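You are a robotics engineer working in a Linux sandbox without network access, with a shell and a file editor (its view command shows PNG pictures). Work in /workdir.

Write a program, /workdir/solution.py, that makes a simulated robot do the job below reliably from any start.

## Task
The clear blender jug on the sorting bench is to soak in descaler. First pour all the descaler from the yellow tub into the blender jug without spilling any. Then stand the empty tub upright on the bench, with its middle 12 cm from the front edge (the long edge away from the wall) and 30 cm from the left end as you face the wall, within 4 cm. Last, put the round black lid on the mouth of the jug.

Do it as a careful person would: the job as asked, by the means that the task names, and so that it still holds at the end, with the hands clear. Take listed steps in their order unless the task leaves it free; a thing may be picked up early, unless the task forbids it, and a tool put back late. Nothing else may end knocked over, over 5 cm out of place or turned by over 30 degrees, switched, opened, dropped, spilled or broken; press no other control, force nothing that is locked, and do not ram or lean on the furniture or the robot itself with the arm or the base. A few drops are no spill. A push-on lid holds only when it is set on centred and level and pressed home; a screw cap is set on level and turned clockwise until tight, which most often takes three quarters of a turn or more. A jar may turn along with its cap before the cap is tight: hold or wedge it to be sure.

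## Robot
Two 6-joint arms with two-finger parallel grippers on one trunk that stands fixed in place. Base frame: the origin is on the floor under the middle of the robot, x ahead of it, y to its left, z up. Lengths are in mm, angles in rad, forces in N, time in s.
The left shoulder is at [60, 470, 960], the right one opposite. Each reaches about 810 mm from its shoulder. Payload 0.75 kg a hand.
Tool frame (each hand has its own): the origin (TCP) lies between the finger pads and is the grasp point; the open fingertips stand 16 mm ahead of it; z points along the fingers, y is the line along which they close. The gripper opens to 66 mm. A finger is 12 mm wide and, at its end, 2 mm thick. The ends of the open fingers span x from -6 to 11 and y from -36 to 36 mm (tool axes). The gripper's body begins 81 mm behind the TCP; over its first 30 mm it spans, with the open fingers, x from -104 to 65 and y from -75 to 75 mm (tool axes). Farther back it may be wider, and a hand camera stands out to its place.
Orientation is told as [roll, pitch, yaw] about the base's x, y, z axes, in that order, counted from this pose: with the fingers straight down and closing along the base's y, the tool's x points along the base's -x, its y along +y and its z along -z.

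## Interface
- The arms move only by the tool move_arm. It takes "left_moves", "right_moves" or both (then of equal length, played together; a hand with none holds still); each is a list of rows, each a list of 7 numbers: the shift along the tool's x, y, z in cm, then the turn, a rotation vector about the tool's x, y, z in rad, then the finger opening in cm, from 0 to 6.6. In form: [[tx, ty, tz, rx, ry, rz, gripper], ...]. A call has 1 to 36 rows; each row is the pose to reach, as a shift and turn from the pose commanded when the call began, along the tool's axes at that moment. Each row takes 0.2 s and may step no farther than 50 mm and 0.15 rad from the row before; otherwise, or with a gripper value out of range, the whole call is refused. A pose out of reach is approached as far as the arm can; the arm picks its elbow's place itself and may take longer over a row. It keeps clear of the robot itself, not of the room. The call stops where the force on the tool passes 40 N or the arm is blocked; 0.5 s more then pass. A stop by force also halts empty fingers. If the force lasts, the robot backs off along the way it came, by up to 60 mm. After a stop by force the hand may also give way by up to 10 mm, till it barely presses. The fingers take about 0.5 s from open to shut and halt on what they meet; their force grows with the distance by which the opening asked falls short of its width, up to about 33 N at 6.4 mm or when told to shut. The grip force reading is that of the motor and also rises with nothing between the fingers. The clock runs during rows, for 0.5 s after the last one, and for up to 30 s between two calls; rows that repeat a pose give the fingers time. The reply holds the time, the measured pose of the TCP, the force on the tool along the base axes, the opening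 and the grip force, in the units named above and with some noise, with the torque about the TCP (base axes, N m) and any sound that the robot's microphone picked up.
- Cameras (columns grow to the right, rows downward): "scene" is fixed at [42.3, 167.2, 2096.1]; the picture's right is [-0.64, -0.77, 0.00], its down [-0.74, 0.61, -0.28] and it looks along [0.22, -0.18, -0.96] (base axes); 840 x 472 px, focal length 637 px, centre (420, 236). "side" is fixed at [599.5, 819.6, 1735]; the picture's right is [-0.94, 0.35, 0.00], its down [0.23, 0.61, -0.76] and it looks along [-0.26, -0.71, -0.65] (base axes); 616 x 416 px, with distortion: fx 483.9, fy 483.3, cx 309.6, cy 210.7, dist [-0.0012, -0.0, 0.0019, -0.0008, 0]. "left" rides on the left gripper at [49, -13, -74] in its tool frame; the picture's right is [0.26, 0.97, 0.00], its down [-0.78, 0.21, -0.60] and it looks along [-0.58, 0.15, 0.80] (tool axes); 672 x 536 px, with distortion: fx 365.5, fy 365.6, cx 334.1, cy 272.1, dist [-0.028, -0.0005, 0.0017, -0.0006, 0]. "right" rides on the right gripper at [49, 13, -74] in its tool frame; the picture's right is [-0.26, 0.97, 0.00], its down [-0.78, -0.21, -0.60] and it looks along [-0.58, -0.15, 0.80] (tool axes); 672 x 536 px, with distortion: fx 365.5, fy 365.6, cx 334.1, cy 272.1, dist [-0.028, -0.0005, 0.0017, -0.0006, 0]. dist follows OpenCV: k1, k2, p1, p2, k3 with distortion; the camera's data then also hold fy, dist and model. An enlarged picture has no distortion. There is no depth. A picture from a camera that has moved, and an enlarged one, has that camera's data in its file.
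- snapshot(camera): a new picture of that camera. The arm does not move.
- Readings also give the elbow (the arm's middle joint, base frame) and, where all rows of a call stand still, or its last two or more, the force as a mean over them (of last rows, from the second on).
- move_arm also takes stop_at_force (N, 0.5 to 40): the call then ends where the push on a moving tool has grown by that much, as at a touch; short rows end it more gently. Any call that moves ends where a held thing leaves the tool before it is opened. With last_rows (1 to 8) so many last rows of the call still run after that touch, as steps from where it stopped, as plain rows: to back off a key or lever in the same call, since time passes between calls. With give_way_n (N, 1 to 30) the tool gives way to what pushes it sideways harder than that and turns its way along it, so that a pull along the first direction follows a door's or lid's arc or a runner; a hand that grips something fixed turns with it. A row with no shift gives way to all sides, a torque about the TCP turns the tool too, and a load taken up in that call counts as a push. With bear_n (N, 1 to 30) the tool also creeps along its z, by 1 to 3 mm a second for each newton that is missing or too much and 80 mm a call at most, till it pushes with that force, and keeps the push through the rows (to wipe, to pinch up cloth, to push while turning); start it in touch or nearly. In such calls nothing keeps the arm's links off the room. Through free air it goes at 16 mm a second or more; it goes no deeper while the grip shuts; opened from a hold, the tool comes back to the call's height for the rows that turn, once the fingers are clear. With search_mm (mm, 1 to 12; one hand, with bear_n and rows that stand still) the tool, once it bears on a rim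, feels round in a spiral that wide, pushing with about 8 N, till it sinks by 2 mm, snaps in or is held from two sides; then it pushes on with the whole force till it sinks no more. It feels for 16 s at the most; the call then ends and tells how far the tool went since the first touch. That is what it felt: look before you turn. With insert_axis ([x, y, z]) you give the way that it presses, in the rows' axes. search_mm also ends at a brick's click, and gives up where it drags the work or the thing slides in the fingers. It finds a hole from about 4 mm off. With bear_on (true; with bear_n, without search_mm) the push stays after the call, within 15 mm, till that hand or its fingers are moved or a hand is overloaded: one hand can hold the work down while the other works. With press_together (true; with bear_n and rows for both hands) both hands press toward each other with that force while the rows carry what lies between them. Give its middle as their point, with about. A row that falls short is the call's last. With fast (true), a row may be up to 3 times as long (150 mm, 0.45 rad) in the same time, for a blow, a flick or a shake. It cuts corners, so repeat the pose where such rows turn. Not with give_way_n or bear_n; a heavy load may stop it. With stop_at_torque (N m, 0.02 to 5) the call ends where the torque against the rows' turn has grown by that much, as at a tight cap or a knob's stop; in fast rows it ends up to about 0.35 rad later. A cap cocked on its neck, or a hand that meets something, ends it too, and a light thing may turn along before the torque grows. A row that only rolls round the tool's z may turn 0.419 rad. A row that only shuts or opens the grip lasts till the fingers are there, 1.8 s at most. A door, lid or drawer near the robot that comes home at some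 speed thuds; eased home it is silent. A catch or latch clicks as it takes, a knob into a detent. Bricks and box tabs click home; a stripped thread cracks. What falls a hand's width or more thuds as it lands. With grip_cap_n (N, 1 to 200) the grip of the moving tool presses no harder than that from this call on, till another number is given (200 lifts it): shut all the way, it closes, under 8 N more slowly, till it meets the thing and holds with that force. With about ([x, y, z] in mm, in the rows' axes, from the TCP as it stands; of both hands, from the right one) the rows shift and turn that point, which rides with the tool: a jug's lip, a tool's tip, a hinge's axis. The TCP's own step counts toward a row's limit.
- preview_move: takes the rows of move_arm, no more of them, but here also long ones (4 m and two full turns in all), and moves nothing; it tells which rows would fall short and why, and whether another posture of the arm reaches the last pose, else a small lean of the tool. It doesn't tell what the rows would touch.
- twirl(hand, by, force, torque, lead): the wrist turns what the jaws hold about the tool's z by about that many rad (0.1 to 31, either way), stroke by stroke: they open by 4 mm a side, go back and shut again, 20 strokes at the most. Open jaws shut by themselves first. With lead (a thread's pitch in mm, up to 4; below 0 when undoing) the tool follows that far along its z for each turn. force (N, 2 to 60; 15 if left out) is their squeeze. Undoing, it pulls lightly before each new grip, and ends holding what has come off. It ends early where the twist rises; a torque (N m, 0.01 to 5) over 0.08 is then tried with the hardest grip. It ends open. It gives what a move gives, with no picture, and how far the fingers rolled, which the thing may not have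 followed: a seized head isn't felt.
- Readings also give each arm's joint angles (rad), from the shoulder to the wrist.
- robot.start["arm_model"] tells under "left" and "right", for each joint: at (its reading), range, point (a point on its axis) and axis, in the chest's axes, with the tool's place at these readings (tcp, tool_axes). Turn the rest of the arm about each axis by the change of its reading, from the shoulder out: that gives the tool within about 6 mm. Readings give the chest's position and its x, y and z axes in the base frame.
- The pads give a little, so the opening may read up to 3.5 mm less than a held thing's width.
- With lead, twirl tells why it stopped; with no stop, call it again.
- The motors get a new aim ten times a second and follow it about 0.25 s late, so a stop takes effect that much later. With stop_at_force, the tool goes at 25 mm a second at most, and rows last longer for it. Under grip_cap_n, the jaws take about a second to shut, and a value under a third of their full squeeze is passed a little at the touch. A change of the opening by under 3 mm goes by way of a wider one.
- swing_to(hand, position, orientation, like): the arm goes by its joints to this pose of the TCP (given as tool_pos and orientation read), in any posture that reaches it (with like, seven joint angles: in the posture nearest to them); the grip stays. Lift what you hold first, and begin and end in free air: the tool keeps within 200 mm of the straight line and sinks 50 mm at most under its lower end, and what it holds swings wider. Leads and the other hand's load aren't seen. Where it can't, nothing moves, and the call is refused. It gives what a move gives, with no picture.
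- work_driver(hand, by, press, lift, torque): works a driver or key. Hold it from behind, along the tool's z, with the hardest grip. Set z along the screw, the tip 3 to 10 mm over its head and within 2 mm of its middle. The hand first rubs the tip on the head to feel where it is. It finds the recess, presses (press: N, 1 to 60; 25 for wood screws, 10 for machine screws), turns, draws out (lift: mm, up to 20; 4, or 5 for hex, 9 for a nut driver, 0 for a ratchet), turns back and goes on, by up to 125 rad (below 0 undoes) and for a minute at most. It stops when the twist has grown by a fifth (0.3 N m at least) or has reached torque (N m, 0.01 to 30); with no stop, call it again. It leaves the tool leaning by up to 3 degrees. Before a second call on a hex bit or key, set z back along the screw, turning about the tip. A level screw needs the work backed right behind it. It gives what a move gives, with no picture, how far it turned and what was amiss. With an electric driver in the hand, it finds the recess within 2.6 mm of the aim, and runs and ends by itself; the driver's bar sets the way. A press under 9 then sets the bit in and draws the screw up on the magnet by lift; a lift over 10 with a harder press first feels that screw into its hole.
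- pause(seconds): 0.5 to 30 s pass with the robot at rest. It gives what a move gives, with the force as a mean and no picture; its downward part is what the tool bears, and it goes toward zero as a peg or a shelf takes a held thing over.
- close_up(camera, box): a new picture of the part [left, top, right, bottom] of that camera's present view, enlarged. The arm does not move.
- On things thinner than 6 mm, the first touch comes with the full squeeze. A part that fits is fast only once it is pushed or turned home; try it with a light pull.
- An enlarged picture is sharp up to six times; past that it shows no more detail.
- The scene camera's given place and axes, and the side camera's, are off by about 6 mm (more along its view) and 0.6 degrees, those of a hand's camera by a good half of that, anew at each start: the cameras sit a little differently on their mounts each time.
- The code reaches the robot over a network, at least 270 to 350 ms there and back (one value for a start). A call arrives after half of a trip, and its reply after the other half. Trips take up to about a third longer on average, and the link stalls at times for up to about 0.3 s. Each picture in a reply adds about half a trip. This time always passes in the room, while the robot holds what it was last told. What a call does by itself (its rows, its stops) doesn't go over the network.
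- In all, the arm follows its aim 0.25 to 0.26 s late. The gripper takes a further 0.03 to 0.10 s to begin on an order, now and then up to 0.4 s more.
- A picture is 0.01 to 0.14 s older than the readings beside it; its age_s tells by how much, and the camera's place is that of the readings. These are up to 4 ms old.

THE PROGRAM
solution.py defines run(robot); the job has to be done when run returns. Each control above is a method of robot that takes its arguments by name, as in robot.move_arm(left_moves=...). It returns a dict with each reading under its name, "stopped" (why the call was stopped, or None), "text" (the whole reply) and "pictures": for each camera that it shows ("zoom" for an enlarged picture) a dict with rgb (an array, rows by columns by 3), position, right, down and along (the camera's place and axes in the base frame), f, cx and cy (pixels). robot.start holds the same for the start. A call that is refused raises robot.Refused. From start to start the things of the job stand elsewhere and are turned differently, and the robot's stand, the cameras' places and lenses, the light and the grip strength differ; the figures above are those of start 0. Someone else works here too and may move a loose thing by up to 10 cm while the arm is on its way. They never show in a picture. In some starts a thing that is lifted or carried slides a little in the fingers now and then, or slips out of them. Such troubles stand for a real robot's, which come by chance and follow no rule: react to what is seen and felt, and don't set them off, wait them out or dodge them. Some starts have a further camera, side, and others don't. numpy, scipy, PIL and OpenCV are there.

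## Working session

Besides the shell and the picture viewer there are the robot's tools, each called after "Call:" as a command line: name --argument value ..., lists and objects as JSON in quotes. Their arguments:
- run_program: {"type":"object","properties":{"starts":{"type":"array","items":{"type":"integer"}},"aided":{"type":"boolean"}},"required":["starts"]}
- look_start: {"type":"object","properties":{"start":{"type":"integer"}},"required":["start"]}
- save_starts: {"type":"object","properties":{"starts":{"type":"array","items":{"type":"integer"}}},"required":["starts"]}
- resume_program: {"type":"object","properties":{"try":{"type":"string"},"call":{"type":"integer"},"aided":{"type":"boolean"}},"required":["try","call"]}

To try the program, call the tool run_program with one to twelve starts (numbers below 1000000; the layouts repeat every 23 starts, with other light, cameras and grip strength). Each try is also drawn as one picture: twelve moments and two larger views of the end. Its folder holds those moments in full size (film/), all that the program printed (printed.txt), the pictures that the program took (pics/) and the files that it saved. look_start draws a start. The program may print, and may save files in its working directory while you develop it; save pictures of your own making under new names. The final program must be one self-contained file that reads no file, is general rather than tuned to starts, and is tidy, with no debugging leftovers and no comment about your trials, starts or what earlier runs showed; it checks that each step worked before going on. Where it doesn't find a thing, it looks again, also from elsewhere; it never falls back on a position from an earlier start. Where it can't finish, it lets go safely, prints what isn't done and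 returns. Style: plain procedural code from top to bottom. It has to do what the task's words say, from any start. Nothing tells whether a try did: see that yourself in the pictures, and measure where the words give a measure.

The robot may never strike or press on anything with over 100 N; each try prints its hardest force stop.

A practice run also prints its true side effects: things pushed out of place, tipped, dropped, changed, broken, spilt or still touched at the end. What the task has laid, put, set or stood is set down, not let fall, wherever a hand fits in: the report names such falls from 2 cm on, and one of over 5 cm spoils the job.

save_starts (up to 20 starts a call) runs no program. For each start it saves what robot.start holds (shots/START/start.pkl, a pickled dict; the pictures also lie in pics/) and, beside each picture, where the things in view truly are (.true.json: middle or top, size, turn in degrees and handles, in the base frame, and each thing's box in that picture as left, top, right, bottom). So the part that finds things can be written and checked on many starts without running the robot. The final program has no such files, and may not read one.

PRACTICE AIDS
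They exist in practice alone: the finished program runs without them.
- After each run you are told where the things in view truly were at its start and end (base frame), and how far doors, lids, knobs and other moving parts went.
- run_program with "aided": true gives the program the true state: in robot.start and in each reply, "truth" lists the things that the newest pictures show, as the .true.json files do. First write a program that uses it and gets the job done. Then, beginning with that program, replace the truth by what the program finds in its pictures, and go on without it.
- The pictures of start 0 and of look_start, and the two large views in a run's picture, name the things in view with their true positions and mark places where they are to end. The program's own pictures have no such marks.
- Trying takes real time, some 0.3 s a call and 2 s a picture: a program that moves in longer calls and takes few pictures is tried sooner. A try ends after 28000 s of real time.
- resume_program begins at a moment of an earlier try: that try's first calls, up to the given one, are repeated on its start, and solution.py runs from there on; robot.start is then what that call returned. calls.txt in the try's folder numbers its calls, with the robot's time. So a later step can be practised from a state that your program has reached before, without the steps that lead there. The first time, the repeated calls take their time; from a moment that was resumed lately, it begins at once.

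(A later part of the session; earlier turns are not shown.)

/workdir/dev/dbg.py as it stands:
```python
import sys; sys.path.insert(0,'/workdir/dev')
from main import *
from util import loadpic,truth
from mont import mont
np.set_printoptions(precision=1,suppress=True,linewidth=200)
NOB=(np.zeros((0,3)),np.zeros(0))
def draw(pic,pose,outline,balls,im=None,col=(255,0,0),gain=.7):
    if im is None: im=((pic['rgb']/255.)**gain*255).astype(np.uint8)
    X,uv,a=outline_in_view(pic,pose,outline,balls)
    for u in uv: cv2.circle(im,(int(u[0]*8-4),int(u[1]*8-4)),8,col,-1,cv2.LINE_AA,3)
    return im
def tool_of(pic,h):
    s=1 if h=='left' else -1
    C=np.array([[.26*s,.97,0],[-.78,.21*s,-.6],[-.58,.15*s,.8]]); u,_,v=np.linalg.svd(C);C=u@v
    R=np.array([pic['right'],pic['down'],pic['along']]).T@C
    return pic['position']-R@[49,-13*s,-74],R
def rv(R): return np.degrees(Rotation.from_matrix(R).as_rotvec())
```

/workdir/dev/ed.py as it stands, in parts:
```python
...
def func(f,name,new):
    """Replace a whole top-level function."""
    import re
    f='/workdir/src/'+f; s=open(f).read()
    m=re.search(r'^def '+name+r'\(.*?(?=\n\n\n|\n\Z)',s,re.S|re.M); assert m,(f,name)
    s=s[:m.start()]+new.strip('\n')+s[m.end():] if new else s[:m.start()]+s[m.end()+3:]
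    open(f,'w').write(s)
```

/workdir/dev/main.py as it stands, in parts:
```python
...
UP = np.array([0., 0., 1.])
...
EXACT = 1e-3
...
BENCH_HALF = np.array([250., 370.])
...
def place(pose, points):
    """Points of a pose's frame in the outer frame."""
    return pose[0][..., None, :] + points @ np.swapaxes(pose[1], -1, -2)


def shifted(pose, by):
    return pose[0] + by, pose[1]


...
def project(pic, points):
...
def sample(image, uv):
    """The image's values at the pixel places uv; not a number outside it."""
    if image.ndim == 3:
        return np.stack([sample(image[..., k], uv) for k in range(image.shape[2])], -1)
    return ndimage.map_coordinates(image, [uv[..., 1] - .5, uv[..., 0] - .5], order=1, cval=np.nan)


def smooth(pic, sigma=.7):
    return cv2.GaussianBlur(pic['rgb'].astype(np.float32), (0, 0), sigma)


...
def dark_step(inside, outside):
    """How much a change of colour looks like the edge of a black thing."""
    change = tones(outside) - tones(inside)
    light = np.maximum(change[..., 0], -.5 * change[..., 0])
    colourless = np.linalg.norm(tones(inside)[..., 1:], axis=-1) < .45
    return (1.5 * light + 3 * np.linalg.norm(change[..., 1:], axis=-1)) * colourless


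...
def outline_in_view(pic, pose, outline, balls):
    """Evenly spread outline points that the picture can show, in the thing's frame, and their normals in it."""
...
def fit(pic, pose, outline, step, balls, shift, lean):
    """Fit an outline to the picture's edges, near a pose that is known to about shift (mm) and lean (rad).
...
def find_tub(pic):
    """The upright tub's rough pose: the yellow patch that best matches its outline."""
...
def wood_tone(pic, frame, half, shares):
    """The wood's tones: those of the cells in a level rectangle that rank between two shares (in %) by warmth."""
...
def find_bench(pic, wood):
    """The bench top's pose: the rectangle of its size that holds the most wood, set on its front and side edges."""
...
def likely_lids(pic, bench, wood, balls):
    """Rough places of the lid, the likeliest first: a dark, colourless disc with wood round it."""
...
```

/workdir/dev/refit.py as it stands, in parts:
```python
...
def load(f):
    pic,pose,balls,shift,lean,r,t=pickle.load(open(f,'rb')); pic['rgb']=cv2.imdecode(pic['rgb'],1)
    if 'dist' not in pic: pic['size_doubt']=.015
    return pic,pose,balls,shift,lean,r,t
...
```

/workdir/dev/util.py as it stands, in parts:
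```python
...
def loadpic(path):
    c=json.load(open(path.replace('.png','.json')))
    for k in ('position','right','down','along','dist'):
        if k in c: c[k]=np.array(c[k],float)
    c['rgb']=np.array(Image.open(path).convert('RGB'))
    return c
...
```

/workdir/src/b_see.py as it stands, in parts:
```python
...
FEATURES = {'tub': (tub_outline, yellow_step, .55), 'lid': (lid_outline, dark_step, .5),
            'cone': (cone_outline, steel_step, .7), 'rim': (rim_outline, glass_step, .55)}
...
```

View /workdir/out/m1.png

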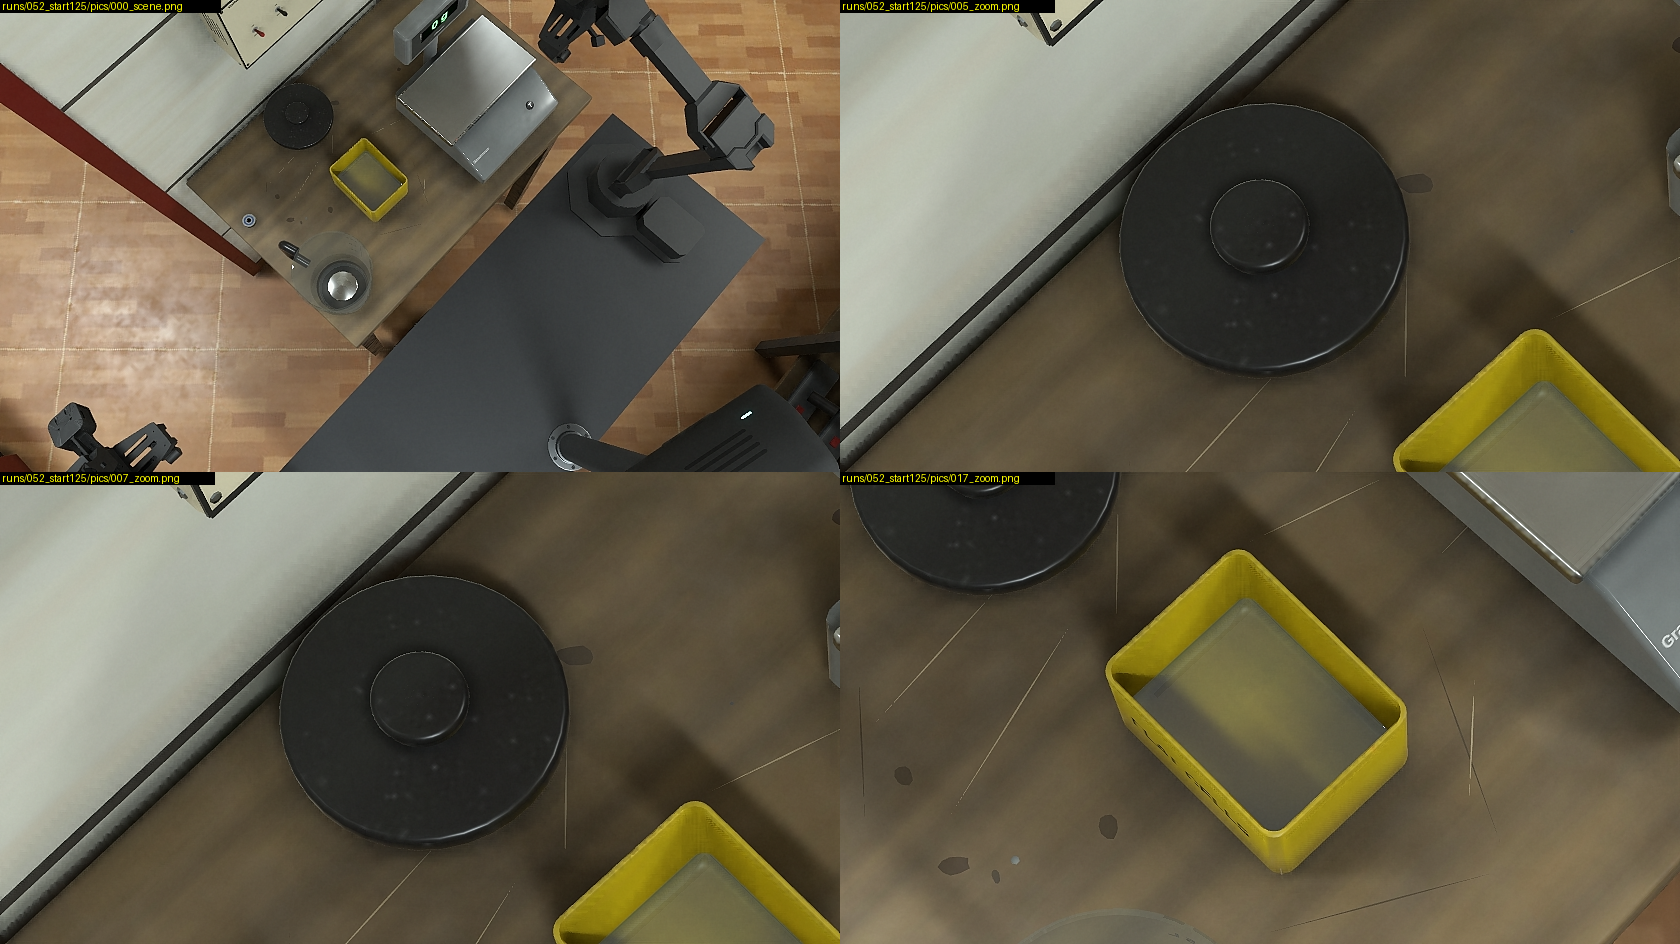

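```bash
cd /workdir; sed -n 1,400p src/b_see.py
```

```text
# ---------------------------------------------------------------- pictures

def project(pic, points):
    d = points - np.array(pic['position'])
    depth = np.maximum(d @ pic['along'], 1e-3)
    x, y = d @ pic['right'] / depth, d @ pic['down'] / depth
    if pic.get('dist') is not None:
        k1, k2, p1, p2, k3 = pic['dist']
        r2 = np.minimum(x * x + y * y, 4)
        gain = 1 + k1 * r2 + k2 * r2 ** 2 + k3 * r2 ** 3
        x, y = x * gain + 2 * p1 * x * y + p2 * (r2 + 2 * x * x), y * gain + p1 * (r2 + 2 * y * y) + 2 * p2 * x * y
    return np.stack([pic['cx'] + pic['f'] * x, pic['cy'] + pic.get('fy', pic['f']) * y], -1)


def carried(pic, pose):
    """The picture with its camera, given in the frame of a pose, in the outer frame."""
    axes = {axis: pose[1] @ pic[axis] for axis in ('right', 'down', 'along')}
    return dict(pic, position=pose[0] + pose[1] @ pic['position'], **axes)


def sample(image, uv):
    """The image's values at the pixel places uv; not a number outside it."""
    if image.ndim == 3:
        return np.stack([sample(image[..., k], uv) for k in range(image.shape[2])], -1)
    return ndimage.map_coordinates(image, [uv[..., 1] - .5, uv[..., 0] - .5], order=1, cval=np.nan)


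def smooth(pic, sigma=.7):
    return cv2.GaussianBlur(pic['rgb'].astype(np.float32), (0, 0), sigma)


def yellowness(rgb):
    low, high = np.minimum(rgb[..., 0], rgb[..., 1]), np.maximum(rgb[..., 0], rgb[..., 1])
    return (2 * low - high - rgb[..., 2]) / (low + 12)


def tones(rgb):
    """Log brightness, redness and lack of blue: the last two hardly change with light and shade."""
    log = np.log(rgb + 5)
    return np.stack([log.mean(-1), log[..., 0] - log[..., 1], log[..., 1] - log[..., 2]], -1)


def hidden(eye, points, balls):
    """Which points lie behind one of the balls (centres, radii)."""
    ray, to_ball = points - eye, balls[0] - eye
    along, square = unit(ray) @ to_ball.T, (to_ball ** 2).sum(1)
    ahead = (along > 0) & (along < np.linalg.norm(ray, axis=-1)[..., None]) & (square > balls[1] ** 2)
    return (ahead & (square - along ** 2 < balls[1] ** 2)).any(-1)


def silhouette(pic, pose, boxes, shape, to_pixels):
    """A mask of the boxes as they fall on the bench's plane, seen from the camera."""
    eye, mask = np.array(pic['position']), np.zeros(shape, np.uint8)
    for box in boxes:
        ray = place(pose, box_corners(*box)) - eye
        corners = to_pixels(eye + ray * (BENCH_Z - eye[2]) / ray[:, 2:])
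        cv2.fillConvexPoly(mask, cv2.convexHull(np.round(corners).astype(np.int32)), 1)
    return mask > 0


# ---------------------------------------------------------------- fitting a thing's outline to a picture

def prism_outline(eye, edge, bottom, top, rounding, taper=0.):
    """Outline points of an upright prism seen from eye, with the direction that leads out of the outline.

    Its bottom and top edges are rounded by the two radii in rounding, and its bottom edge is drawn in by taper.
    """
    (points, out), low, high = edge, bottom + rounding[0], top - rounding[1]
    facing = np.sum((eye - points) * out, 1) > 0
    below, above = facing != (eye[2] < low), facing != (eye[2] > high)
    X = [(points - (rounding[0] + taper) * out + low * UP)[below], (points - rounding[1] * out + high * UP)[above]]
    along, away = [np.cross(UP, out[below]), np.cross(UP, out[above])], [out[below] - UP, out[above] + UP]
    heights = np.arange(low + .5, high, .5)[:, None]
    for i in np.nonzero(facing != np.roll(facing, 1))[0]:
        X.append((points[i] + points[i - 1]) / 2 - taper * (high - heights) / (high - low) * out[i] + heights * UP)
        along.append(UP + 0 * heights)
        away.append(out[i] + 0 * heights)
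    radii = np.concatenate([np.full((len(part), 1), radius) for part, radius in zip(X, [*rounding] + [0] * len(X))])
    X, along, away = np.concatenate(X), np.concatenate(along), np.concatenate(away)
    normal = unit(np.cross(along, X - eye))
    normal *= np.sign(np.sum(normal * away, 1))[:, None]
    return X + radii * normal, normal


def tub_outline(eye):
    return prism_outline(eye, ring(*TUB_HALF, TUB_CORNER), 0, TUB_HEIGHT, (8, 0))


def lid_outline(eye):
    """The edges of the lid's flange and skirt and, from near by, of its knob without the foot, which barely shows."""
    def steepness(X):
        return np.arctan2(eye[2] - X[:, 2], np.sum((eye - X) * unit(X * (1 - UP)), 1))

    flange = prism_outline(eye, ring(*[LID_RADIUS] * 3), LID_SKIRT, LID_FLANGE, (0, 8), 2.5)
    skirt = prism_outline(eye, ring(*[LID_RADIUS - 14] * 3), 0, LID_SKIRT, (0, 0))
    knob = prism_outline(eye, ring(*[KNOB_RADIUS] * 3, .4), LID_FLANGE + 2.5, LID_HEIGHT, (0, 3.5), 1)
    behind_knob = hidden(eye, flange[0], (LID_FLANGE * UP[None], np.array([KNOB_RADIUS + 2])))
    shown = np.r_[~behind_knob & ((flange[0][:, 2] > LID_SKIRT) | (steepness(flange[0]) > .75)),
                  (skirt[0][:, 2] == 0) & (steepness(skirt[0]) < .75),
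                  ((knob[0][:, 2] > LID_FLANGE + 2.5) | (unit(knob[0] * (1 - UP)) @ unit(eye) < .55)) & (eye[2] < 500)]
    return np.r_[flange[0], skirt[0], knob[0]][shown], np.r_[flange[1], skirt[1], knob[1]][shown]


def rim_outline(eye):
    """The part of the jug's rim that is not seen against the jug's own wall."""
    points, out = ring(*[JUG_RADIUS] * 3)
    points = points + JUG_HEIGHT * UP
    clear = np.sum(unit(eye - points) * out, 1) < .05
    return points[clear], out[clear]


def cone_outline(eye):
    points, out = ring(*[JUG_CONE[0]] * 3)
    return points + JUG_CONE[1] * UP, out


def finger_outline(eye, opening):
    """The edges of the fingers that stand out in the hand's own camera."""
    X, normals = [], []
    for mirror in ([1, 1, 1], [1, -1, 1]):
        middle = np.array([0, opening / 2 + 5, -15]) * mirror
        for start, end in (FINGER_EDGES + [0, opening / 2, 0]) * mirror:
            X.append(np.linspace(start, end, 40)[3:-3])
            normal = unit(np.cross(end - start, X[-1] - eye))
            normals.append(normal * np.sign(np.sum((X[-1] - middle) * normal, 1))[:, None])
    return np.concatenate(X), np.concatenate(normals)


def yellow_step(inside, outside):
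    """How much a change of colour looks like the edge of the tub, which pales where it is seen at a slant."""
    drop = yellowness(inside) - yellowness(outside)
    return np.where(yellowness(inside) > .15, np.minimum(drop, .6), 0) * 5


def dark_step(inside, outside):
    """How much a change of colour looks like the edge of a black thing."""
    change = tones(outside) - tones(inside)
    light = np.maximum(change[..., 0], -.5 * change[..., 0])
    colourless = np.linalg.norm(tones(inside)[..., 1:], axis=-1) < .45
    return (1.5 * light + 3 * np.linalg.norm(change[..., 1:], axis=-1)) * colourless


def glass_step(inside, outside):
    """How much a change of colour looks like the edge of greyish glass."""
    change = tones(outside) - tones(inside)
    return 12 * (change[..., 1] + change[..., 2])


def steel_step(inside, outside):
    return 2 * (tones(inside) - tones(outside))[..., 0]


# For each feature: its outline, the look of its edge, and how much of the outline a good fit must have on edges.
FEATURES = {'tub': (tub_outline, yellow_step, .55), 'lid': (lid_outline, dark_step, .5),
            'cone': (cone_outline, steel_step, .7), 'rim': (rim_outline, glass_step, .55)}


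def outline_in_view(pic, pose, outline, balls):
    """Evenly spread outline points that the picture can show, in the thing's frame, and their normals in it."""
    X, normal = outline(pose[1].T @ (pic['position'] - pose[0]))
    uv = project(pic, place(pose, X))
    across = project(pic, place(pose, X + .1 * normal)) - uv
    size = np.array(pic['rgb'].shape[1::-1])
    shown = np.sort(np.unique(uv // 6 @ [1, size[0]], return_index=True)[1])
    shown = shown[(uv[shown] > 6).all(1) & (uv[shown] < size - 6).all(1)]
    shown = shown[~hidden(pic['position'], place(pose, X[shown]), balls)]
    return X[shown], unit(across[shown])


def moved(pose, pivot, change):
    """The pose shifted by change[:3] and turned by change[3:6] about its point pivot."""
    R = rotation(change[..., 3:6]) @ pose[1]
    return pose[0] + change[..., :3] + pose[1] @ pivot - R @ pivot, R


def fit(pic, pose, outline, step, balls, shift, lean):
    """Fit an outline to the picture's edges, near a pose that is known to about shift (mm) and lean (rad).

    Returns the pose and the share of the visible outline that lies on an edge of the right kind.
    """
    def pixels(X, change):
        grown = X + change[..., None, 6:] * (X - pivot * UP)
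        return project(pic, place(moved(pose, pivot, change), grown))

    spread = np.r_[np.broadcast_to(shift, 3), np.broadcast_to(lean, 3), pic.get('size_doubt', EXACT / 10)]
    X, across = outline_in_view(pic, pose, outline, balls)
    if len(X) < 15:
        return pose, 0.
    pivot = X.mean(0)
    pixel = np.linalg.norm(place(pose, X) - pic['position'], axis=1).mean() / pic['f']
    rgb, rng = smooth(pic), np.random.default_rng(0)

    # A random search, narrowing round the best tries, brings the outline close to the edges.
    change, scatter = np.zeros(7), np.diag(spread ** 2)
    for gap in np.maximum(spread[:2].max() * np.array([.4, .3, .2, .12, .08]) / pixel, 2):
        X, across = outline_in_view(pic, moved(pose, pivot, change), outline, balls)
        if len(X) < 15:
            return pose, 0.
        X, across = X[::1 + len(X) // 80], across[::1 + len(X) // 80]
        tries = rng.multivariate_normal(change, scatter, 1000)
        uv, blurred = pixels(X, tries), smooth(pic, gap / 2)
        score = np.tanh(np.nan_to_num(step(sample(blurred, uv - gap * across), sample(blurred, uv + gap * across))))
        best = tries[np.argsort(.003 * ((tries / spread) ** 2).sum(1) - score.mean(1))[:25]]
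        change, scatter = best[:8].mean(0), np.cov(best.T) + np.diag((.04 * spread) ** 2)

    # Least squares on the nearest edges then settles it.
    for window in (max(3 / pixel, 3), max(1.5 / pixel, 3), 3):
        X, across = outline_in_view(pic, moved(pose, pivot, change), outline, balls)
        if len(X) < 15:
            return pose, 0.
        uv, offsets = pixels(X, change), np.arange(-window - 2, window + 2.1, .25)
        colours = sample(rgb, uv[:, None] + offsets[:, None] * across[:, None])
        strength = np.nan_to_num(step(colours[:, :-16], colours[:, 16:]))
        slope = np.nan_to_num(np.linalg.norm(colours[:, 4:-12] - colours[:, 12:-4], axis=-1))
        edge = (np.maximum(strength, 0) * slope).argmax(1)
        found = strength[np.arange(len(X)), edge] > .3
        target = uv + offsets[8 + edge][:, None] * across
        width = max(1.5, window / 2, .5 / pixel)
        for _ in range(4):
            miss = np.sum((pixels(X, change + np.r_[np.zeros((1, 7)), 1e-4 * np.eye(7)]) - target) * across, -1)
            jacobian = (miss[1:] - miss[0]) / 1e-4
            weighted = jacobian * found / (1 + (miss[0] / width) ** 2) ** 2 / (2 * width) ** 2
            change = change - np.linalg.solve(weighted @ jacobian.T + np.diag(spread ** -2),
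                                              weighted @ miss[0] + change / spread ** 2)
    return moved(pose, pivot, change), float(np.mean(found & (np.abs(miss[0]) < max(2, 1 / pixel))))


def match(pic, feature, pose, balls, shift, lean=EXACT, drift=None):
    """The pose in which a feature shows near the given one, or None.

    After a poor fit, a better one is sought farther off; farther still if the thing may have slid by about drift.
    """
    outline, step, merit = FEATURES[feature]
    starts = [(pose, 1), (pose, 1.4), (pose, 2)] + ([] if drift is None else [(shifted(pose, drift), 2), (pose, 3.5)])
    best = None
    for start, wider in starts:
        found, quality = fit(pic, start, outline, step, balls, np.multiply(shift, wider), np.multiply(lean, wider))
        if quality - .08 * (wider - 1) > merit:
            best, merit = found, quality - .08 * (wider - 1)
        if merit > .75:
            break
    return best


def shows_liquid(pic, tub, balls):
    """Whether enough of the tub's floor is in view and looks grey, as it does through the descaler."""
    eye = place(inverse(tub), pic['position'][None])[0]
    floor = np.array([[x, y, TUB_WALL] for x in range(-55, 56, 5) for y in range(-40, 41, 5)])
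    at_rim = floor + (eye - floor) * (TUB_HEIGHT - TUB_WALL) / (eye[2] - TUB_WALL)
    floor = place(tub, floor[(np.abs(at_rim[:, :2]) < TUB_HALF - 10).all(1)])
    floor = floor[~hidden(pic['position'], floor, balls)]
    return len(floor) > 40 and np.median(yellowness(sample(smooth(pic), project(pic, floor)))) < .3


def share_in_view(eye, feature, pose, balls):
    points = place(pose, FEATURES[feature][0](pose[1].T @ (eye - pose[0]))[0])
    return 1 - hidden(eye, points, balls).mean()


# ---------------------------------------------------------------- finding things in a picture of the whole bench

def plan_view(pic, frame, half, cell):
    """The picture laid on a level plane: its colours, and where each cell lies. Rows run along the frame's x."""
    x, y = np.meshgrid(np.arange(-half[0], half[0] + 1, cell), np.arange(-half[1], half[1] + 1, cell), indexing='ij')
    points = frame[0] + np.stack([x, y, 0 * x], -1) @ frame[1].T
    return sample(smooth(pic), project(pic, points)), points


def disc_mean(values, inner, outer, cell):
    """The mean of the known values in a ring round each cell; not a number where few are known."""
    r = np.hypot(*np.mgrid[-outer:outer + 1:cell, -outer:outer + 1:cell])
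    kernel = ((r >= inner) & (r <= outer)).astype(np.float64)
    total, count = (cv2.filter2D(v, -1, kernel / kernel.sum(), borderType=cv2.BORDER_CONSTANT)
                    for v in (np.nan_to_num(values).astype(np.float64), np.isfinite(values).astype(np.float64)))
    return np.where(count > .3, total / np.maximum(count, .3), np.nan)


def best_cells(score, least, margin=0):
    """The cells of the highest peaks of a score, best first; they lie at least margin cells from its border."""
    score = np.nan_to_num(score, nan=-np.inf)
    peaks = np.argwhere((score == ndimage.maximum_filter(score, 15)) & (score > least))
    peaks = [tuple(cell) for cell in peaks if (cell >= margin).all() and (cell + margin < score.shape).all()]
    return sorted(peaks, key=lambda cell: -score[cell])[:3]


def find_tub(pic):
    """The upright tub's rough pose: the yellow patch that best matches its outline."""
    frame, half, cell = on_bench((550, 0)), (450, 700), 4
    rgb, points = plan_view(pic, frame, half, cell)
    yellow = np.nan_to_num(yellowness(rgb))
    least = max(.25, .55 * np.sort(yellow, None)[-100])
    labels, _ = ndimage.label(cv2.dilate((yellow > least).astype(np.uint8), None))
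    eye, box = np.array(pic['position']), (np.r_[2 - TUB_HALF, 0], np.r_[TUB_HALF - 2, TUB_HEIGHT])
    best, tub = .6, None
    for label in np.nonzero(np.bincount(labels.ravel())[1:] > 100)[0] + 1:
        patch = np.zeros(labels.shape, np.uint8)
        cv2.fillConvexPoly(patch, cv2.convexHull(np.argwhere(labels == label)[:, ::-1].astype(np.int32)), 1)
        patch = cv2.erode(patch, None) > 0
        ray = points[patch].mean(0) - eye
        middle = eye + ray * (BENCH_Z + .55 * TUB_HEIGHT - eye[2]) / ray[2]
        for yaw in np.radians(np.arange(0, 180, 4)):
            pose = on_bench(middle, yaw)
            mask = silhouette(pic, pose, [box], patch.shape, lambda p: ((p - points[0, 0]) / cell)[:, 1::-1])
            overlap = (mask & patch).sum() / (mask | patch).sum()
            if overlap > best:
                best, tub = overlap, pose
    return tub


def wood_tone(pic, frame, half, shares):
    """The wood's tones: those of the cells in a level rectangle that rank between two shares (in %) by warmth."""
    rgb, _ = plan_view(pic, frame, half, 4)
    tone = tones(rgb)[yellowness(rgb) < .3]
    warmth = tone[:, 1] + tone[:, 2]
    low, high = np.percentile(warmth, shares)
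    return np.median(tone[(warmth >= low) & (warmth <= high)], 0)


def woodness(rgb, wood):
    off = tones(rgb) - wood
    off[..., 0] = np.maximum(off[..., 0] - .15, -.3 * off[..., 0])
    return np.exp(-((off / [.25, .06, .14]) ** 2).sum(-1) / 2)


def wood_edge(rgb, wood):
    """For each row, the share of its cells where a broad band of wood in the rows before it ends."""
    rgb = ndimage.uniform_filter1d(np.nan_to_num(rgb), 15, axis=1)
    tone, wooden = tones(rgb), woodness(rgb, wood)
    change = (((np.roll(tone, -1, 0) - np.roll(tone, 1, 0)) * [1, 3, 3]) ** 2).sum(-1)
    band = np.min([np.roll(wooden, rows, 0) for rows in (3, 5, 8, 12)], 0)
    return (change / (change + .01) * band * np.roll(rgb[..., 0] > 0, -2, 0)).mean(1)


def find_bench(pic, wood):
    """The bench top's pose: the rectangle of its size that holds the most wood, set on its front and side edges."""
    best, bench = .1, None
    for yaw in np.radians(np.arange(-81, 82, 3)):
        frame = on_bench((550, 0), yaw)
        rgb, points = plan_view(pic, frame, BENCH_HALF + 450, 10)
        wooden = np.nan_to_num(woodness(rgb, wood) - .3)
        score = ndimage.uniform_filter(wooden, np.round(BENCH_HALF / 5), mode='constant')
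        if score.max() > best:
            best, bench = score.max(), (points[best_cells(score, 0)[0]], frame[1])
    if bench is None:
        return None
    best, rough, slack = .4, bench, 90
    bench = None
    for yaw in np.radians(np.arange(-5, 5.1, .5)):
        frame = rough[0], rough[1] @ turn(2, yaw)
        rgb, _ = plan_view(pic, frame, BENCH_HALF + slack, 2)
        lengthwise, crosswise = rgb[:, slack // 2:-slack // 2], rgb[slack // 2:-slack // 2].swapaxes(0, 1)
        depth = wood_edge(lengthwise[::-1], wood)[::-1][:slack + 1] + .3 * wood_edge(lengthwise, wood)[-slack - 1:]
        width = wood_edge(crosswise[::-1], wood)[::-1][:slack + 1] + wood_edge(crosswise, wood)[-slack - 1:]
        if depth[3:-3].max() + width[3:-3].max() > best:
            best = depth[3:-3].max() + width[3:-3].max()
            off = 2 * np.array([depth[3:-3].argmax(), width[3:-3].argmax()]) + 6 - slack
            bench = shifted(frame, frame[1][:, :2] @ off)
    return bench


def bench_view(pic, bench, height, balls):
    """A plan view over the bench at a height, with what the arms and the breaker board hide marked as unknown."""
    rgb, points = plan_view(pic, shifted(bench, height * UP), BENCH_HALF, 4)
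    eye = np.array(pic['position'])
    grow = (BENCH_Z + height - eye[2]) / (BENCH_Z - eye[2])
    board = silhouette(pic, bench, [BOARD_BOX], rgb.shape[:2],
                       lambda p: ((eye + (p - eye) * grow - points[0, 0]) @ bench[1] / 4)[:, 1::-1])
    rgb[board | hidden(eye, points, balls)] = np.nan
    return rgb, points


def likely_jugs(pic, bench, balls):
    """Rough places of the jug, the likeliest first: its bright steel cone shows in a dark ring."""
    rgb, points = bench_view(pic, bench, JUG_CONE[1], balls)
    light = tones(rgb)[..., 0]
    around = disc_mean(light, 34, 48, 4)
    uneven = np.sqrt(np.maximum(disc_mean(light ** 2, 34, 48, 4) - around ** 2, 0))
    score = np.minimum(disc_mean(light, 0, 16, 4), disc_mean(light, 16, 24, 4)) - around - uneven
    return [on_bench(points[cell]) for cell in best_cells(score, .15, 6)]


def handle_yaw(pic, jug):
    """The way the jug's black handle points: it is colourless, and darker than what shows on both sides of it."""
    yaws, tone = np.radians(np.arange(0, 360, 3)), tones(smooth(pic))
    on, left, right = (sample(tone, project(pic, place((jug[0], turn(2, yaws + by)), JUG_HANDLE)))
                       for by in (0, -.25, .25))
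    score = np.minimum(left, right)[..., 0] - 1.3 * on[..., 0] - np.linalg.norm(on[..., 1:], axis=-1)
    return yaws[np.nan_to_num(score).mean(1).argmax()]


def likely_lids(pic, bench, wood, balls):
    """Rough places of the lid, the likeliest first: a dark, colourless disc with wood round it."""
    rgb, points = bench_view(pic, bench, 20, balls)
    off = tones(rgb) - wood
    black = np.clip(-(off[..., 1] + off[..., 2]) / (.5 * wood[1:].sum()), 0, 1) * np.clip(-off[..., 0] / .4, 0, 1)
    inside = np.minimum(disc_mean(black, 0, 40, 4), disc_mean(black, 40, 68, 4))
    return [on_bench(points[cell]) for cell in best_cells(inside - disc_mean(black, 80, 100, 4), .25, 4)]
```

```bash
cd /workdir/dev; cat > t47.py <<'E'
from t4 import *
import main as M
from PIL import Image
D='/workdir/runs/052_start125/pics/'
pic=loadpic(D+'001_scene.png'); z=dict(loadpic(D+'005_zoom.png'),size_doubt=.015)
tub=find_tub(pic); bench=find_bench(pic,wood_tone(pic,tub,(170,170),(50,80))); wood=wood_tone(pic,bench,BENCH_HALF,(55,85))
r=likely_lids(pic,bench,wood,NOB); print(bench[0],[x[0] for x in r])
for wider in (1,1.4,2):
    p,q=fit(z,r[0],lid_outline,dark_step,NOB,np.array([15,15,EXACT])*wider,EXACT); print(wider,p[0],q)
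X,ac=outline_in_view(z,p,lid_outline,NOB); uv=project(z,place(p,X))
im=((z['rgb']/255.)**.6*255).astype(np.uint8); im=cv2.resize(im,None,fx=2,fy=2,interpolation=cv2.INTER_CUBIC)
for u in uv: cv2.circle(im,(int(u[0]*2),int(u[1]*2)),1,(255,0,0),-1)
Image.fromarray(im).crop((500,150,1250,800)).save('/workdir/out/m1.png')
rgb=smooth(z); np.set_printoptions(linewidth=200,precision=2,suppress=True)
for k in range(0,len(X),12):
    c=sample(rgb,uv[k]+np.arange(-8,8.1,2)[:,None]*ac[k]); print(uv[k].round(),c.mean(-1).round(),dark_step(c[:-2],c[2:]))
E
python3 t47.py
```

```text
[ 494.  -201.9  860. ] [array([672.9, -97.5, 860. ])]
1 [ 675.5 -100.4  860. ] 0.47752808988764045
1.4 [ 675.6 -100.4  860. ] 0.4857142857142857
2 [ 675.5 -100.5  860. ] 0.4715909090909091
[302. 304.] [40. 41. 43. 45. 44. 35. 36. 70. 51.] [0.14 0.16 0.07 0.27 0.37 1.22 1.  ]
[343. 345.] [38. 38. 38. 39. 44. 35. 29. 32. 57.] [0.07 0.08 0.27 0.11 0.41 0.35 1.19]
[409. 365.] [41. 40. 40. 39. 41. 40. 31. 26. 27.] [0.06 0.08 0.12 0.04 0.3  0.53 0.42]
[474. 354.] [ 35.  33.  34.  35.  44. 125.  62.  28.  26.] [0.04 0.24 0.52 1.9  0.49 1.25 1.04]
[522. 323.] [35. 36. 37. 39. 40. 45. 39. 28. 26.] [0.12 0.11 0.14 0.26 0.15 0.72 0.83]
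[551. 281.] [33. 33. 33. 34. 36. 69. 70. 25. 28.] [0.07 0.11 0.1  1.07 1.05 0.91 1.07]
[562. 222.] [33. 33. 33. 33. 33. 35. 28. 33. 56.] [0.08 0.08 0.01 0.11 0.18 0.48 1.29]
[300. 159.] [52. 22. 27. 10. 16. 20. 23. 37. 98.] [0.59 0.71 0.46 1.13 0.59 0.97 2.17]
[277. 217.] [35. 47. 23. 23. 21. 20. 25. 32. 41.] [0.92 1.04 0.36 0.54 0.6  1.01 0.94]
[282. 275.] [39. 37. 34. 48. 55. 54. 55. 59. 60.] [0.14 0.65 1.14 0.55 0.12 0.14 0.17]
[551. 167.] [34. 34. 29. 38. 56. 59. 62. 66. 69.] [0.22 0.58 1.38 0.86 0.19 0.18 0.2 ]
[510. 121.] [38. 54. 28. 28. 30. 33. 38. 47. 57.] [0.94 1.19 0.24 0.23 0.5  0.7  0.71]
[462.  99.] [52. 28. 29. 29. 30. 30. 32. 35. 39.] [1.06 0.07 0.08 0.15 0.19 0.23 0.36]
[401.  96.] [21. 23. 21. 19. 20. 22. 23. 26. 33.] [0.3  0.49 0.19 0.3  0.48 0.67 0.88]
[341. 119.] [ 25.  32.  20.  13.  20.  23.  32.  76. 109.] [0.24 0.79 0.18 1.09 0.75 1.8  1.82]
```

View /workdir/out/m1.png

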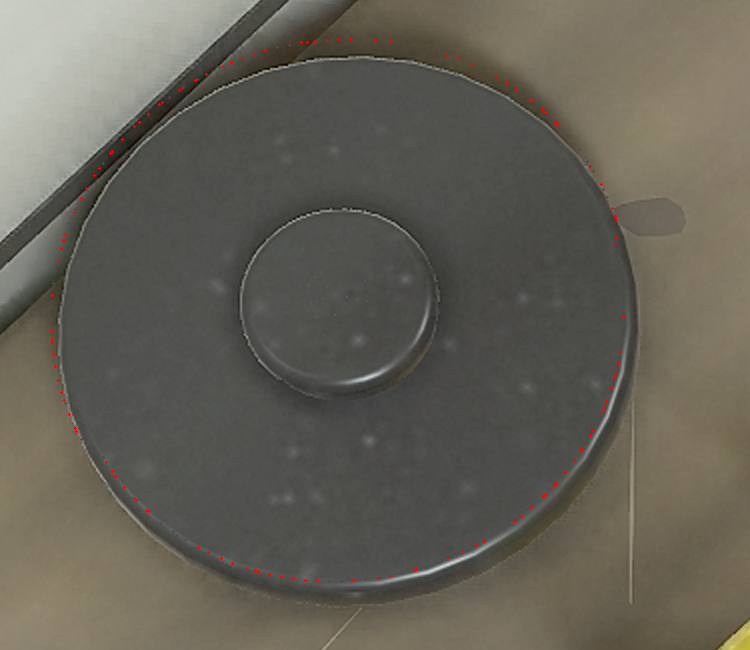

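```bash
cd /workdir/dev; cat > t48.py <<'E'
from t4 import *
import glob,sys,pickle
from multiprocessing import Pool
def one(d):
    s=int(d.split('start')[1]); D=d+'/pics/'
    pic=loadpic(sorted(glob.glob(D+'*_scene.png'))[1])
    tub=find_tub(pic); bench=find_bench(pic,wood_tone(pic,tub,(170,170),(50,80))); wood=wood_tone(pic,bench,BENCH_HALF,(55,85))
    r=likely_lids(pic,bench,wood,NOB)[0]
    zs=[loadpic(f) for f in sorted(glob.glob(D+'*_zoom.png'))[:5]]
    z=min(zs,key=lambda z:np.linalg.norm(project(z,r[0]+20*UP)-[420,236])); z=dict(z,size_doubt=.015)
    pickle.dump((z,r),open(f'/workdir/dev/lid_{s}.pkl','wb'))
    out=[]
    for sh in (15,8,5,3):
        p,q=fit(z,r,lid_outline,dark_step,NOB,np.array([sh,sh,EXACT]),EXACT); out.append('%.2f %s'%(q,(p[0]-r[0])[:2].round(1)))
    return s,out
np.set_printoptions(precision=1,suppress=True)
with Pool(2) as P:
    for s,o in P.imap(one,sorted(glob.glob('/workdir/runs/052_start*')+glob.glob('/workdir/runs/045_start*'))): print(s,*['%-20s'%x for x in o])
E
time OMP_NUM_THREADS=1 python3 t48.py
```

```text
112 0.86 [ 5.5 -4.3]     0.86 [ 5.5 -4.3]     0.86 [ 5.5 -4.3]     0.87 [ 5.5 -4.3]    
113 0.81 [ 4.5 -0.1]     0.82 [ 4.5 -0.1]     0.82 [ 4.5 -0.1]     0.85 [ 4.4 -0.1]    
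114 0.75 [ 0.4 -0.5]     0.75 [ 0.4 -0.5]     0.75 [ 0.4 -0.5]     0.75 [ 0.4 -0.5]    
115 0.78 [ 0.1 -1.8]     0.78 [ 0.1 -1.8]     0.79 [ 0.1 -1.8]     0.78 [ 0.1 -1.8]    
116 0.83 [ 8.1 -0.9]     0.81 [ 8.1 -0.9]     0.83 [ 8.1 -0.9]     0.84 [ 8.1 -0.9]    
117 0.58 [ 9.8 -0.1]     0.57 [ 9.8 -0.1]     0.57 [ 9.6 -0.1]     0.62 [ 9.3 -0.1]    
118 0.71 [2.7 1.8]       0.73 [2.7 1.8]       0.72 [2.7 1.8]       0.72 [2.7 1.8]      
119 0.82 [-0.7  0.1]     0.82 [-0.7  0.1]     0.82 [-0.7  0.1]     0.82 [-0.7  0.1]    
120 0.83 [ 2.8 -2.5]     0.87 [ 2.8 -2.5]     0.86 [ 2.8 -2.5]     0.82 [ 2.8 -2.5]    
121 0.74 [ 6.2 -0.8]     0.75 [ 6.2 -0.8]     0.72 [ 6.2 -0.8]     0.74 [ 6.2 -0.8]    
122 0.68 [ 3.5 -0.8]     0.68 [ 3.5 -0.8]     0.68 [ 3.5 -0.7]     0.68 [ 3.5 -0.8]    
123 0.86 [ 0.6 -4.1]     0.86 [ 0.6 -4.1]     0.86 [ 0.6 -4. ]     0.86 [ 0.6 -4. ]    
124 0.94 [ 2.3 -0.6]     0.94 [ 2.3 -0.6]     0.94 [ 2.3 -0.6]     0.94 [ 2.3 -0.6]    
125 0.48 [ 2.6 -2.9]     0.84 [-2.9 -0.6]     0.86 [-2.9 -0.6]     0.85 [-2.9 -0.6]    
126 0.87 [3.1 1.4]       0.86 [3.1 1.4]       0.86 [3.1 1.4]       0.88 [3.  1.4]      
127 0.93 [ 0.9 -3.6]     0.94 [ 0.9 -3.6]     0.90 [ 0.9 -3.7]     0.88 [ 1.  -3.4]    
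128 0.91 [ 3.4 -1. ]     0.91 [ 3.4 -1. ]     0.92 [ 3.4 -1. ]     0.91 [ 3.4 -0.9]    
129 0.79 [ 1.6 -4.3]     0.80 [ 1.6 -4.3]     0.79 [ 1.6 -4.2]     0.80 [ 1.6 -4.2]    
130 0.76 [-0.5 -3. ]     0.79 [-0.5 -2.8]     0.80 [-0.5 -2.8]     0.77 [-0.5 -2.6]    
131 0.68 [-1.  -4.5]     0.79 [-0.2 -4.2]     0.79 [-0.2 -4.2]     0.80 [-0.2 -4.1]    
132 0.81 [-4.2 -1.2]     0.85 [-4.2 -1.3]     0.80 [-2.8 -1.6]     0.90 [-2.7 -1.6]    
133 0.80 [ 5.8 -2.6]     0.79 [ 5.8 -2.6]     0.79 [ 5.7 -2.6]     0.81 [ 5.6 -2.6]    
134 0.82 [ 5.3 -1.9]     0.75 [ 5.3 -1.8]     0.81 [ 5.2 -1.8]     0.78 [ 5.2 -1.8]    
135 0.94 [ 3.2 -2. ]     0.95 [ 3.1 -2. ]     0.96 [ 3.2 -2. ]     0.97 [ 3.1 -2. ]    
real	1m25.444s
user	2m32.377s
sys	0m7.909s
```

```bash
cd /workdir/dev; python3 - <<'E'
from ed import *
func('b_see.py','match','''
def match(pic, feature, pose, balls, shift, lean=EXACT, drift=None):
    """The pose in which a feature shows near the given one, or None.

    After a poor fit, a better one is sought nearer and farther off; farther still if the thing may have slid by drift.
    """
    outline, step, merit = FEATURES[feature]
    starts = [(pose, wider) for wider in (1, .4, 1.4, 2)]
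    starts += [] if drift is None else [(shifted(pose, drift), 2), (pose, 3.5)]
    best = None
    for start, wider in starts:
        found, quality = fit(pic, start, outline, step, balls, np.multiply(shift, wider), np.multiply(lean, wider))
        if quality - .08 * abs(wider - 1) > merit:
            best, merit = found, quality - .08 * abs(wider - 1)
        if merit > .75:
            break
    return best
''')
E
cd ..; python3 dev/build.py; cd dev; python3 - <<'E'
from t4 import *
import pickle
for s in (125,131,117):
    z,r=pickle.load(open(f'lid_{s}.pkl','rb')); m=match(z,'lid',r,NOB,(15,15,EXACT)); print(s,m and m[0]-r[0])
R={124:((480,-220),(364,-156),(383,55,21),(361,47)),126:((480,-170),(333,-93),(286,87,96),(290,62)),127:((480,-220),(341,-145),(308,68,172),(335,67)),128:((480,-220),(341,-145),(403,39,-17),(378,48)),129:((480,-120),(357,-45),(315,135,-174),(342,136)),130:((480,-170),(353,-102),(394,111,53),(381,92)),131:((480,-220),(352,-147),(472,37,-96),(476,62)),132:((480,-220),(353,-143),(394,74,-17),(371,79)),133:((480,-120),(352,-56),(400,143,165),(427,136)),134:((530,-270),(421,-205),(411,22,35),(390,10)),135:((480,-220),(361,-136),(439,53,16),(415,45))}
for s,(b,t,j,l) in R.items():
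    a=np.radians(j[2]); print(s,'tub off %.0f'%np.linalg.norm(np.array(t)-b-np.array([-130,70])),'lid off %.1f'%np.linalg.norm(np.array(j[:2])-25*np.array([np.cos(a),np.sin(a)])-l))
E
cd ..; python3 dev/mont.py out/m1.png 4 420 $(for s in 124 126 127 128 129 130 131 132 133 134 135; do ls runs/052_start$s/pics/*_scene.png | tail -1; done)
```

```text
cone_outline unused {'eye'}
125 [-3.  -0.7 -0. ]
131 [-0.3 -4.2  0. ]
117 [ 9.8 -0.1  0. ]
124 tub off 15 lid off 1.6
126 tub off 18 lid off 1.4
127 tub off 10 lid off 3.3
128 tub off 10 lid off 2.0
129 tub off 9 lid off 2.7
130 tub off 4 lid off 2.3
131 tub off 4 lid off 1.4
132 tub off 8 lid off 2.5
133 tub off 6 lid off 2.9
134 tub off 22 lid off 2.4
135 tub off 18 lid off 1.1
```

View /workdir/out/m1.png

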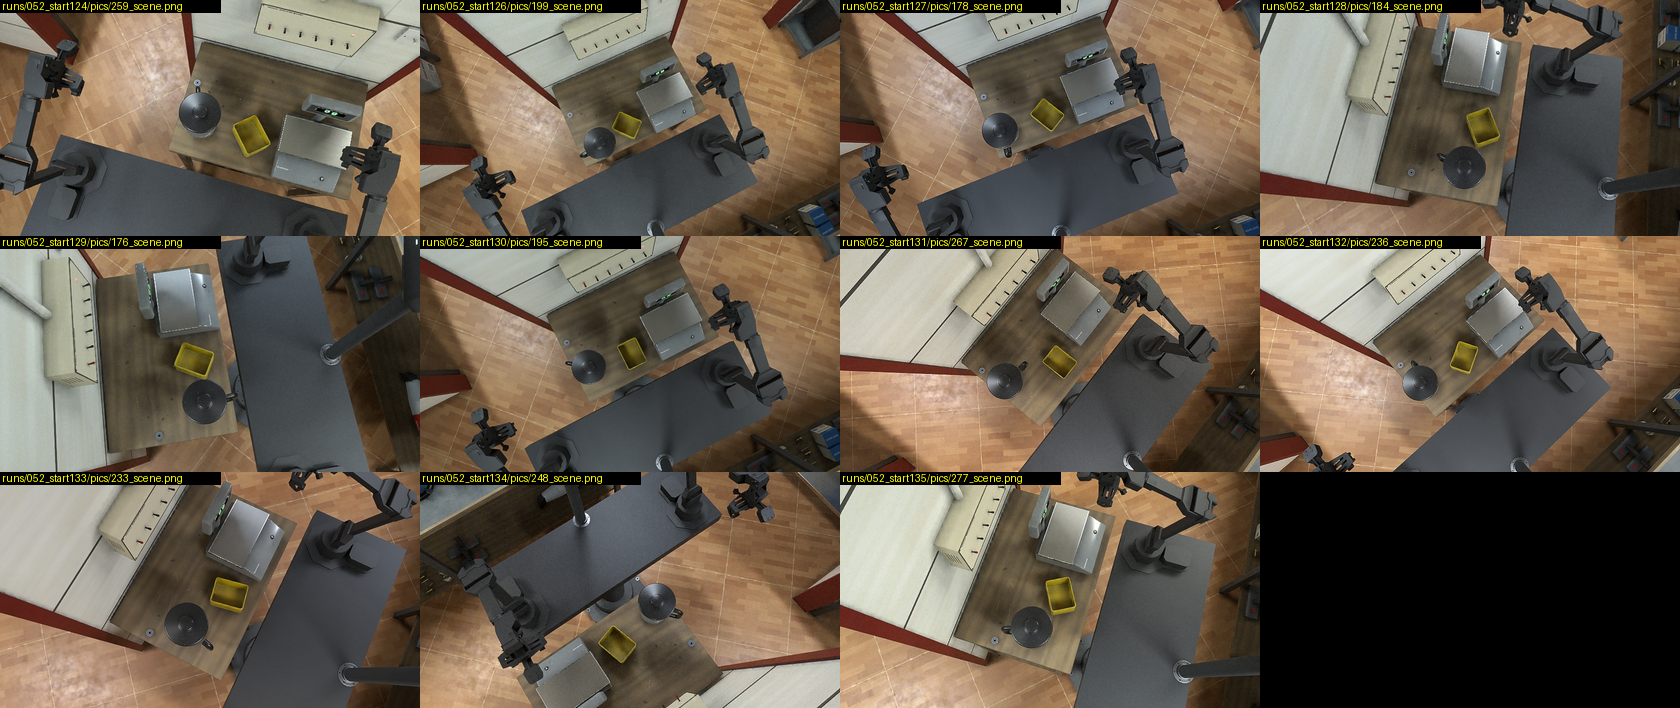

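```bash
cd /workdir; cp dev/main.py solution.py; cp dev/main.py dev/solution_053.py; cp -r src src_v10; diff dev/solution_052.py solution.py; awk 'length>120' solution.py | wc -l
```

```text
438c438
<     After a poor fit, a better one is sought farther off; farther still if the thing may have slid by about drift.
---
>     After a poor fit, a better one is sought nearer and farther off; farther still if the thing may have slid by drift.
441c441,442
<     starts = [(pose, 1), (pose, 1.4), (pose, 2)] + ([] if drift is None else [(shifted(pose, drift), 2), (pose, 3.5)])
---
>     starts = [(pose, wider) for wider in (1, .4, 1.4, 2)]
>     starts += [] if drift is None else [(shifted(pose, drift), 2), (pose, 3.5)]
445,446c446,447
<         if quality - .08 * (wider - 1) > merit:
<             best, merit = found, quality - .08 * (wider - 1)
---
>         if quality - .08 * abs(wider - 1) > merit:
>             best, merit = found, quality - .08 * abs(wider - 1)
0
```

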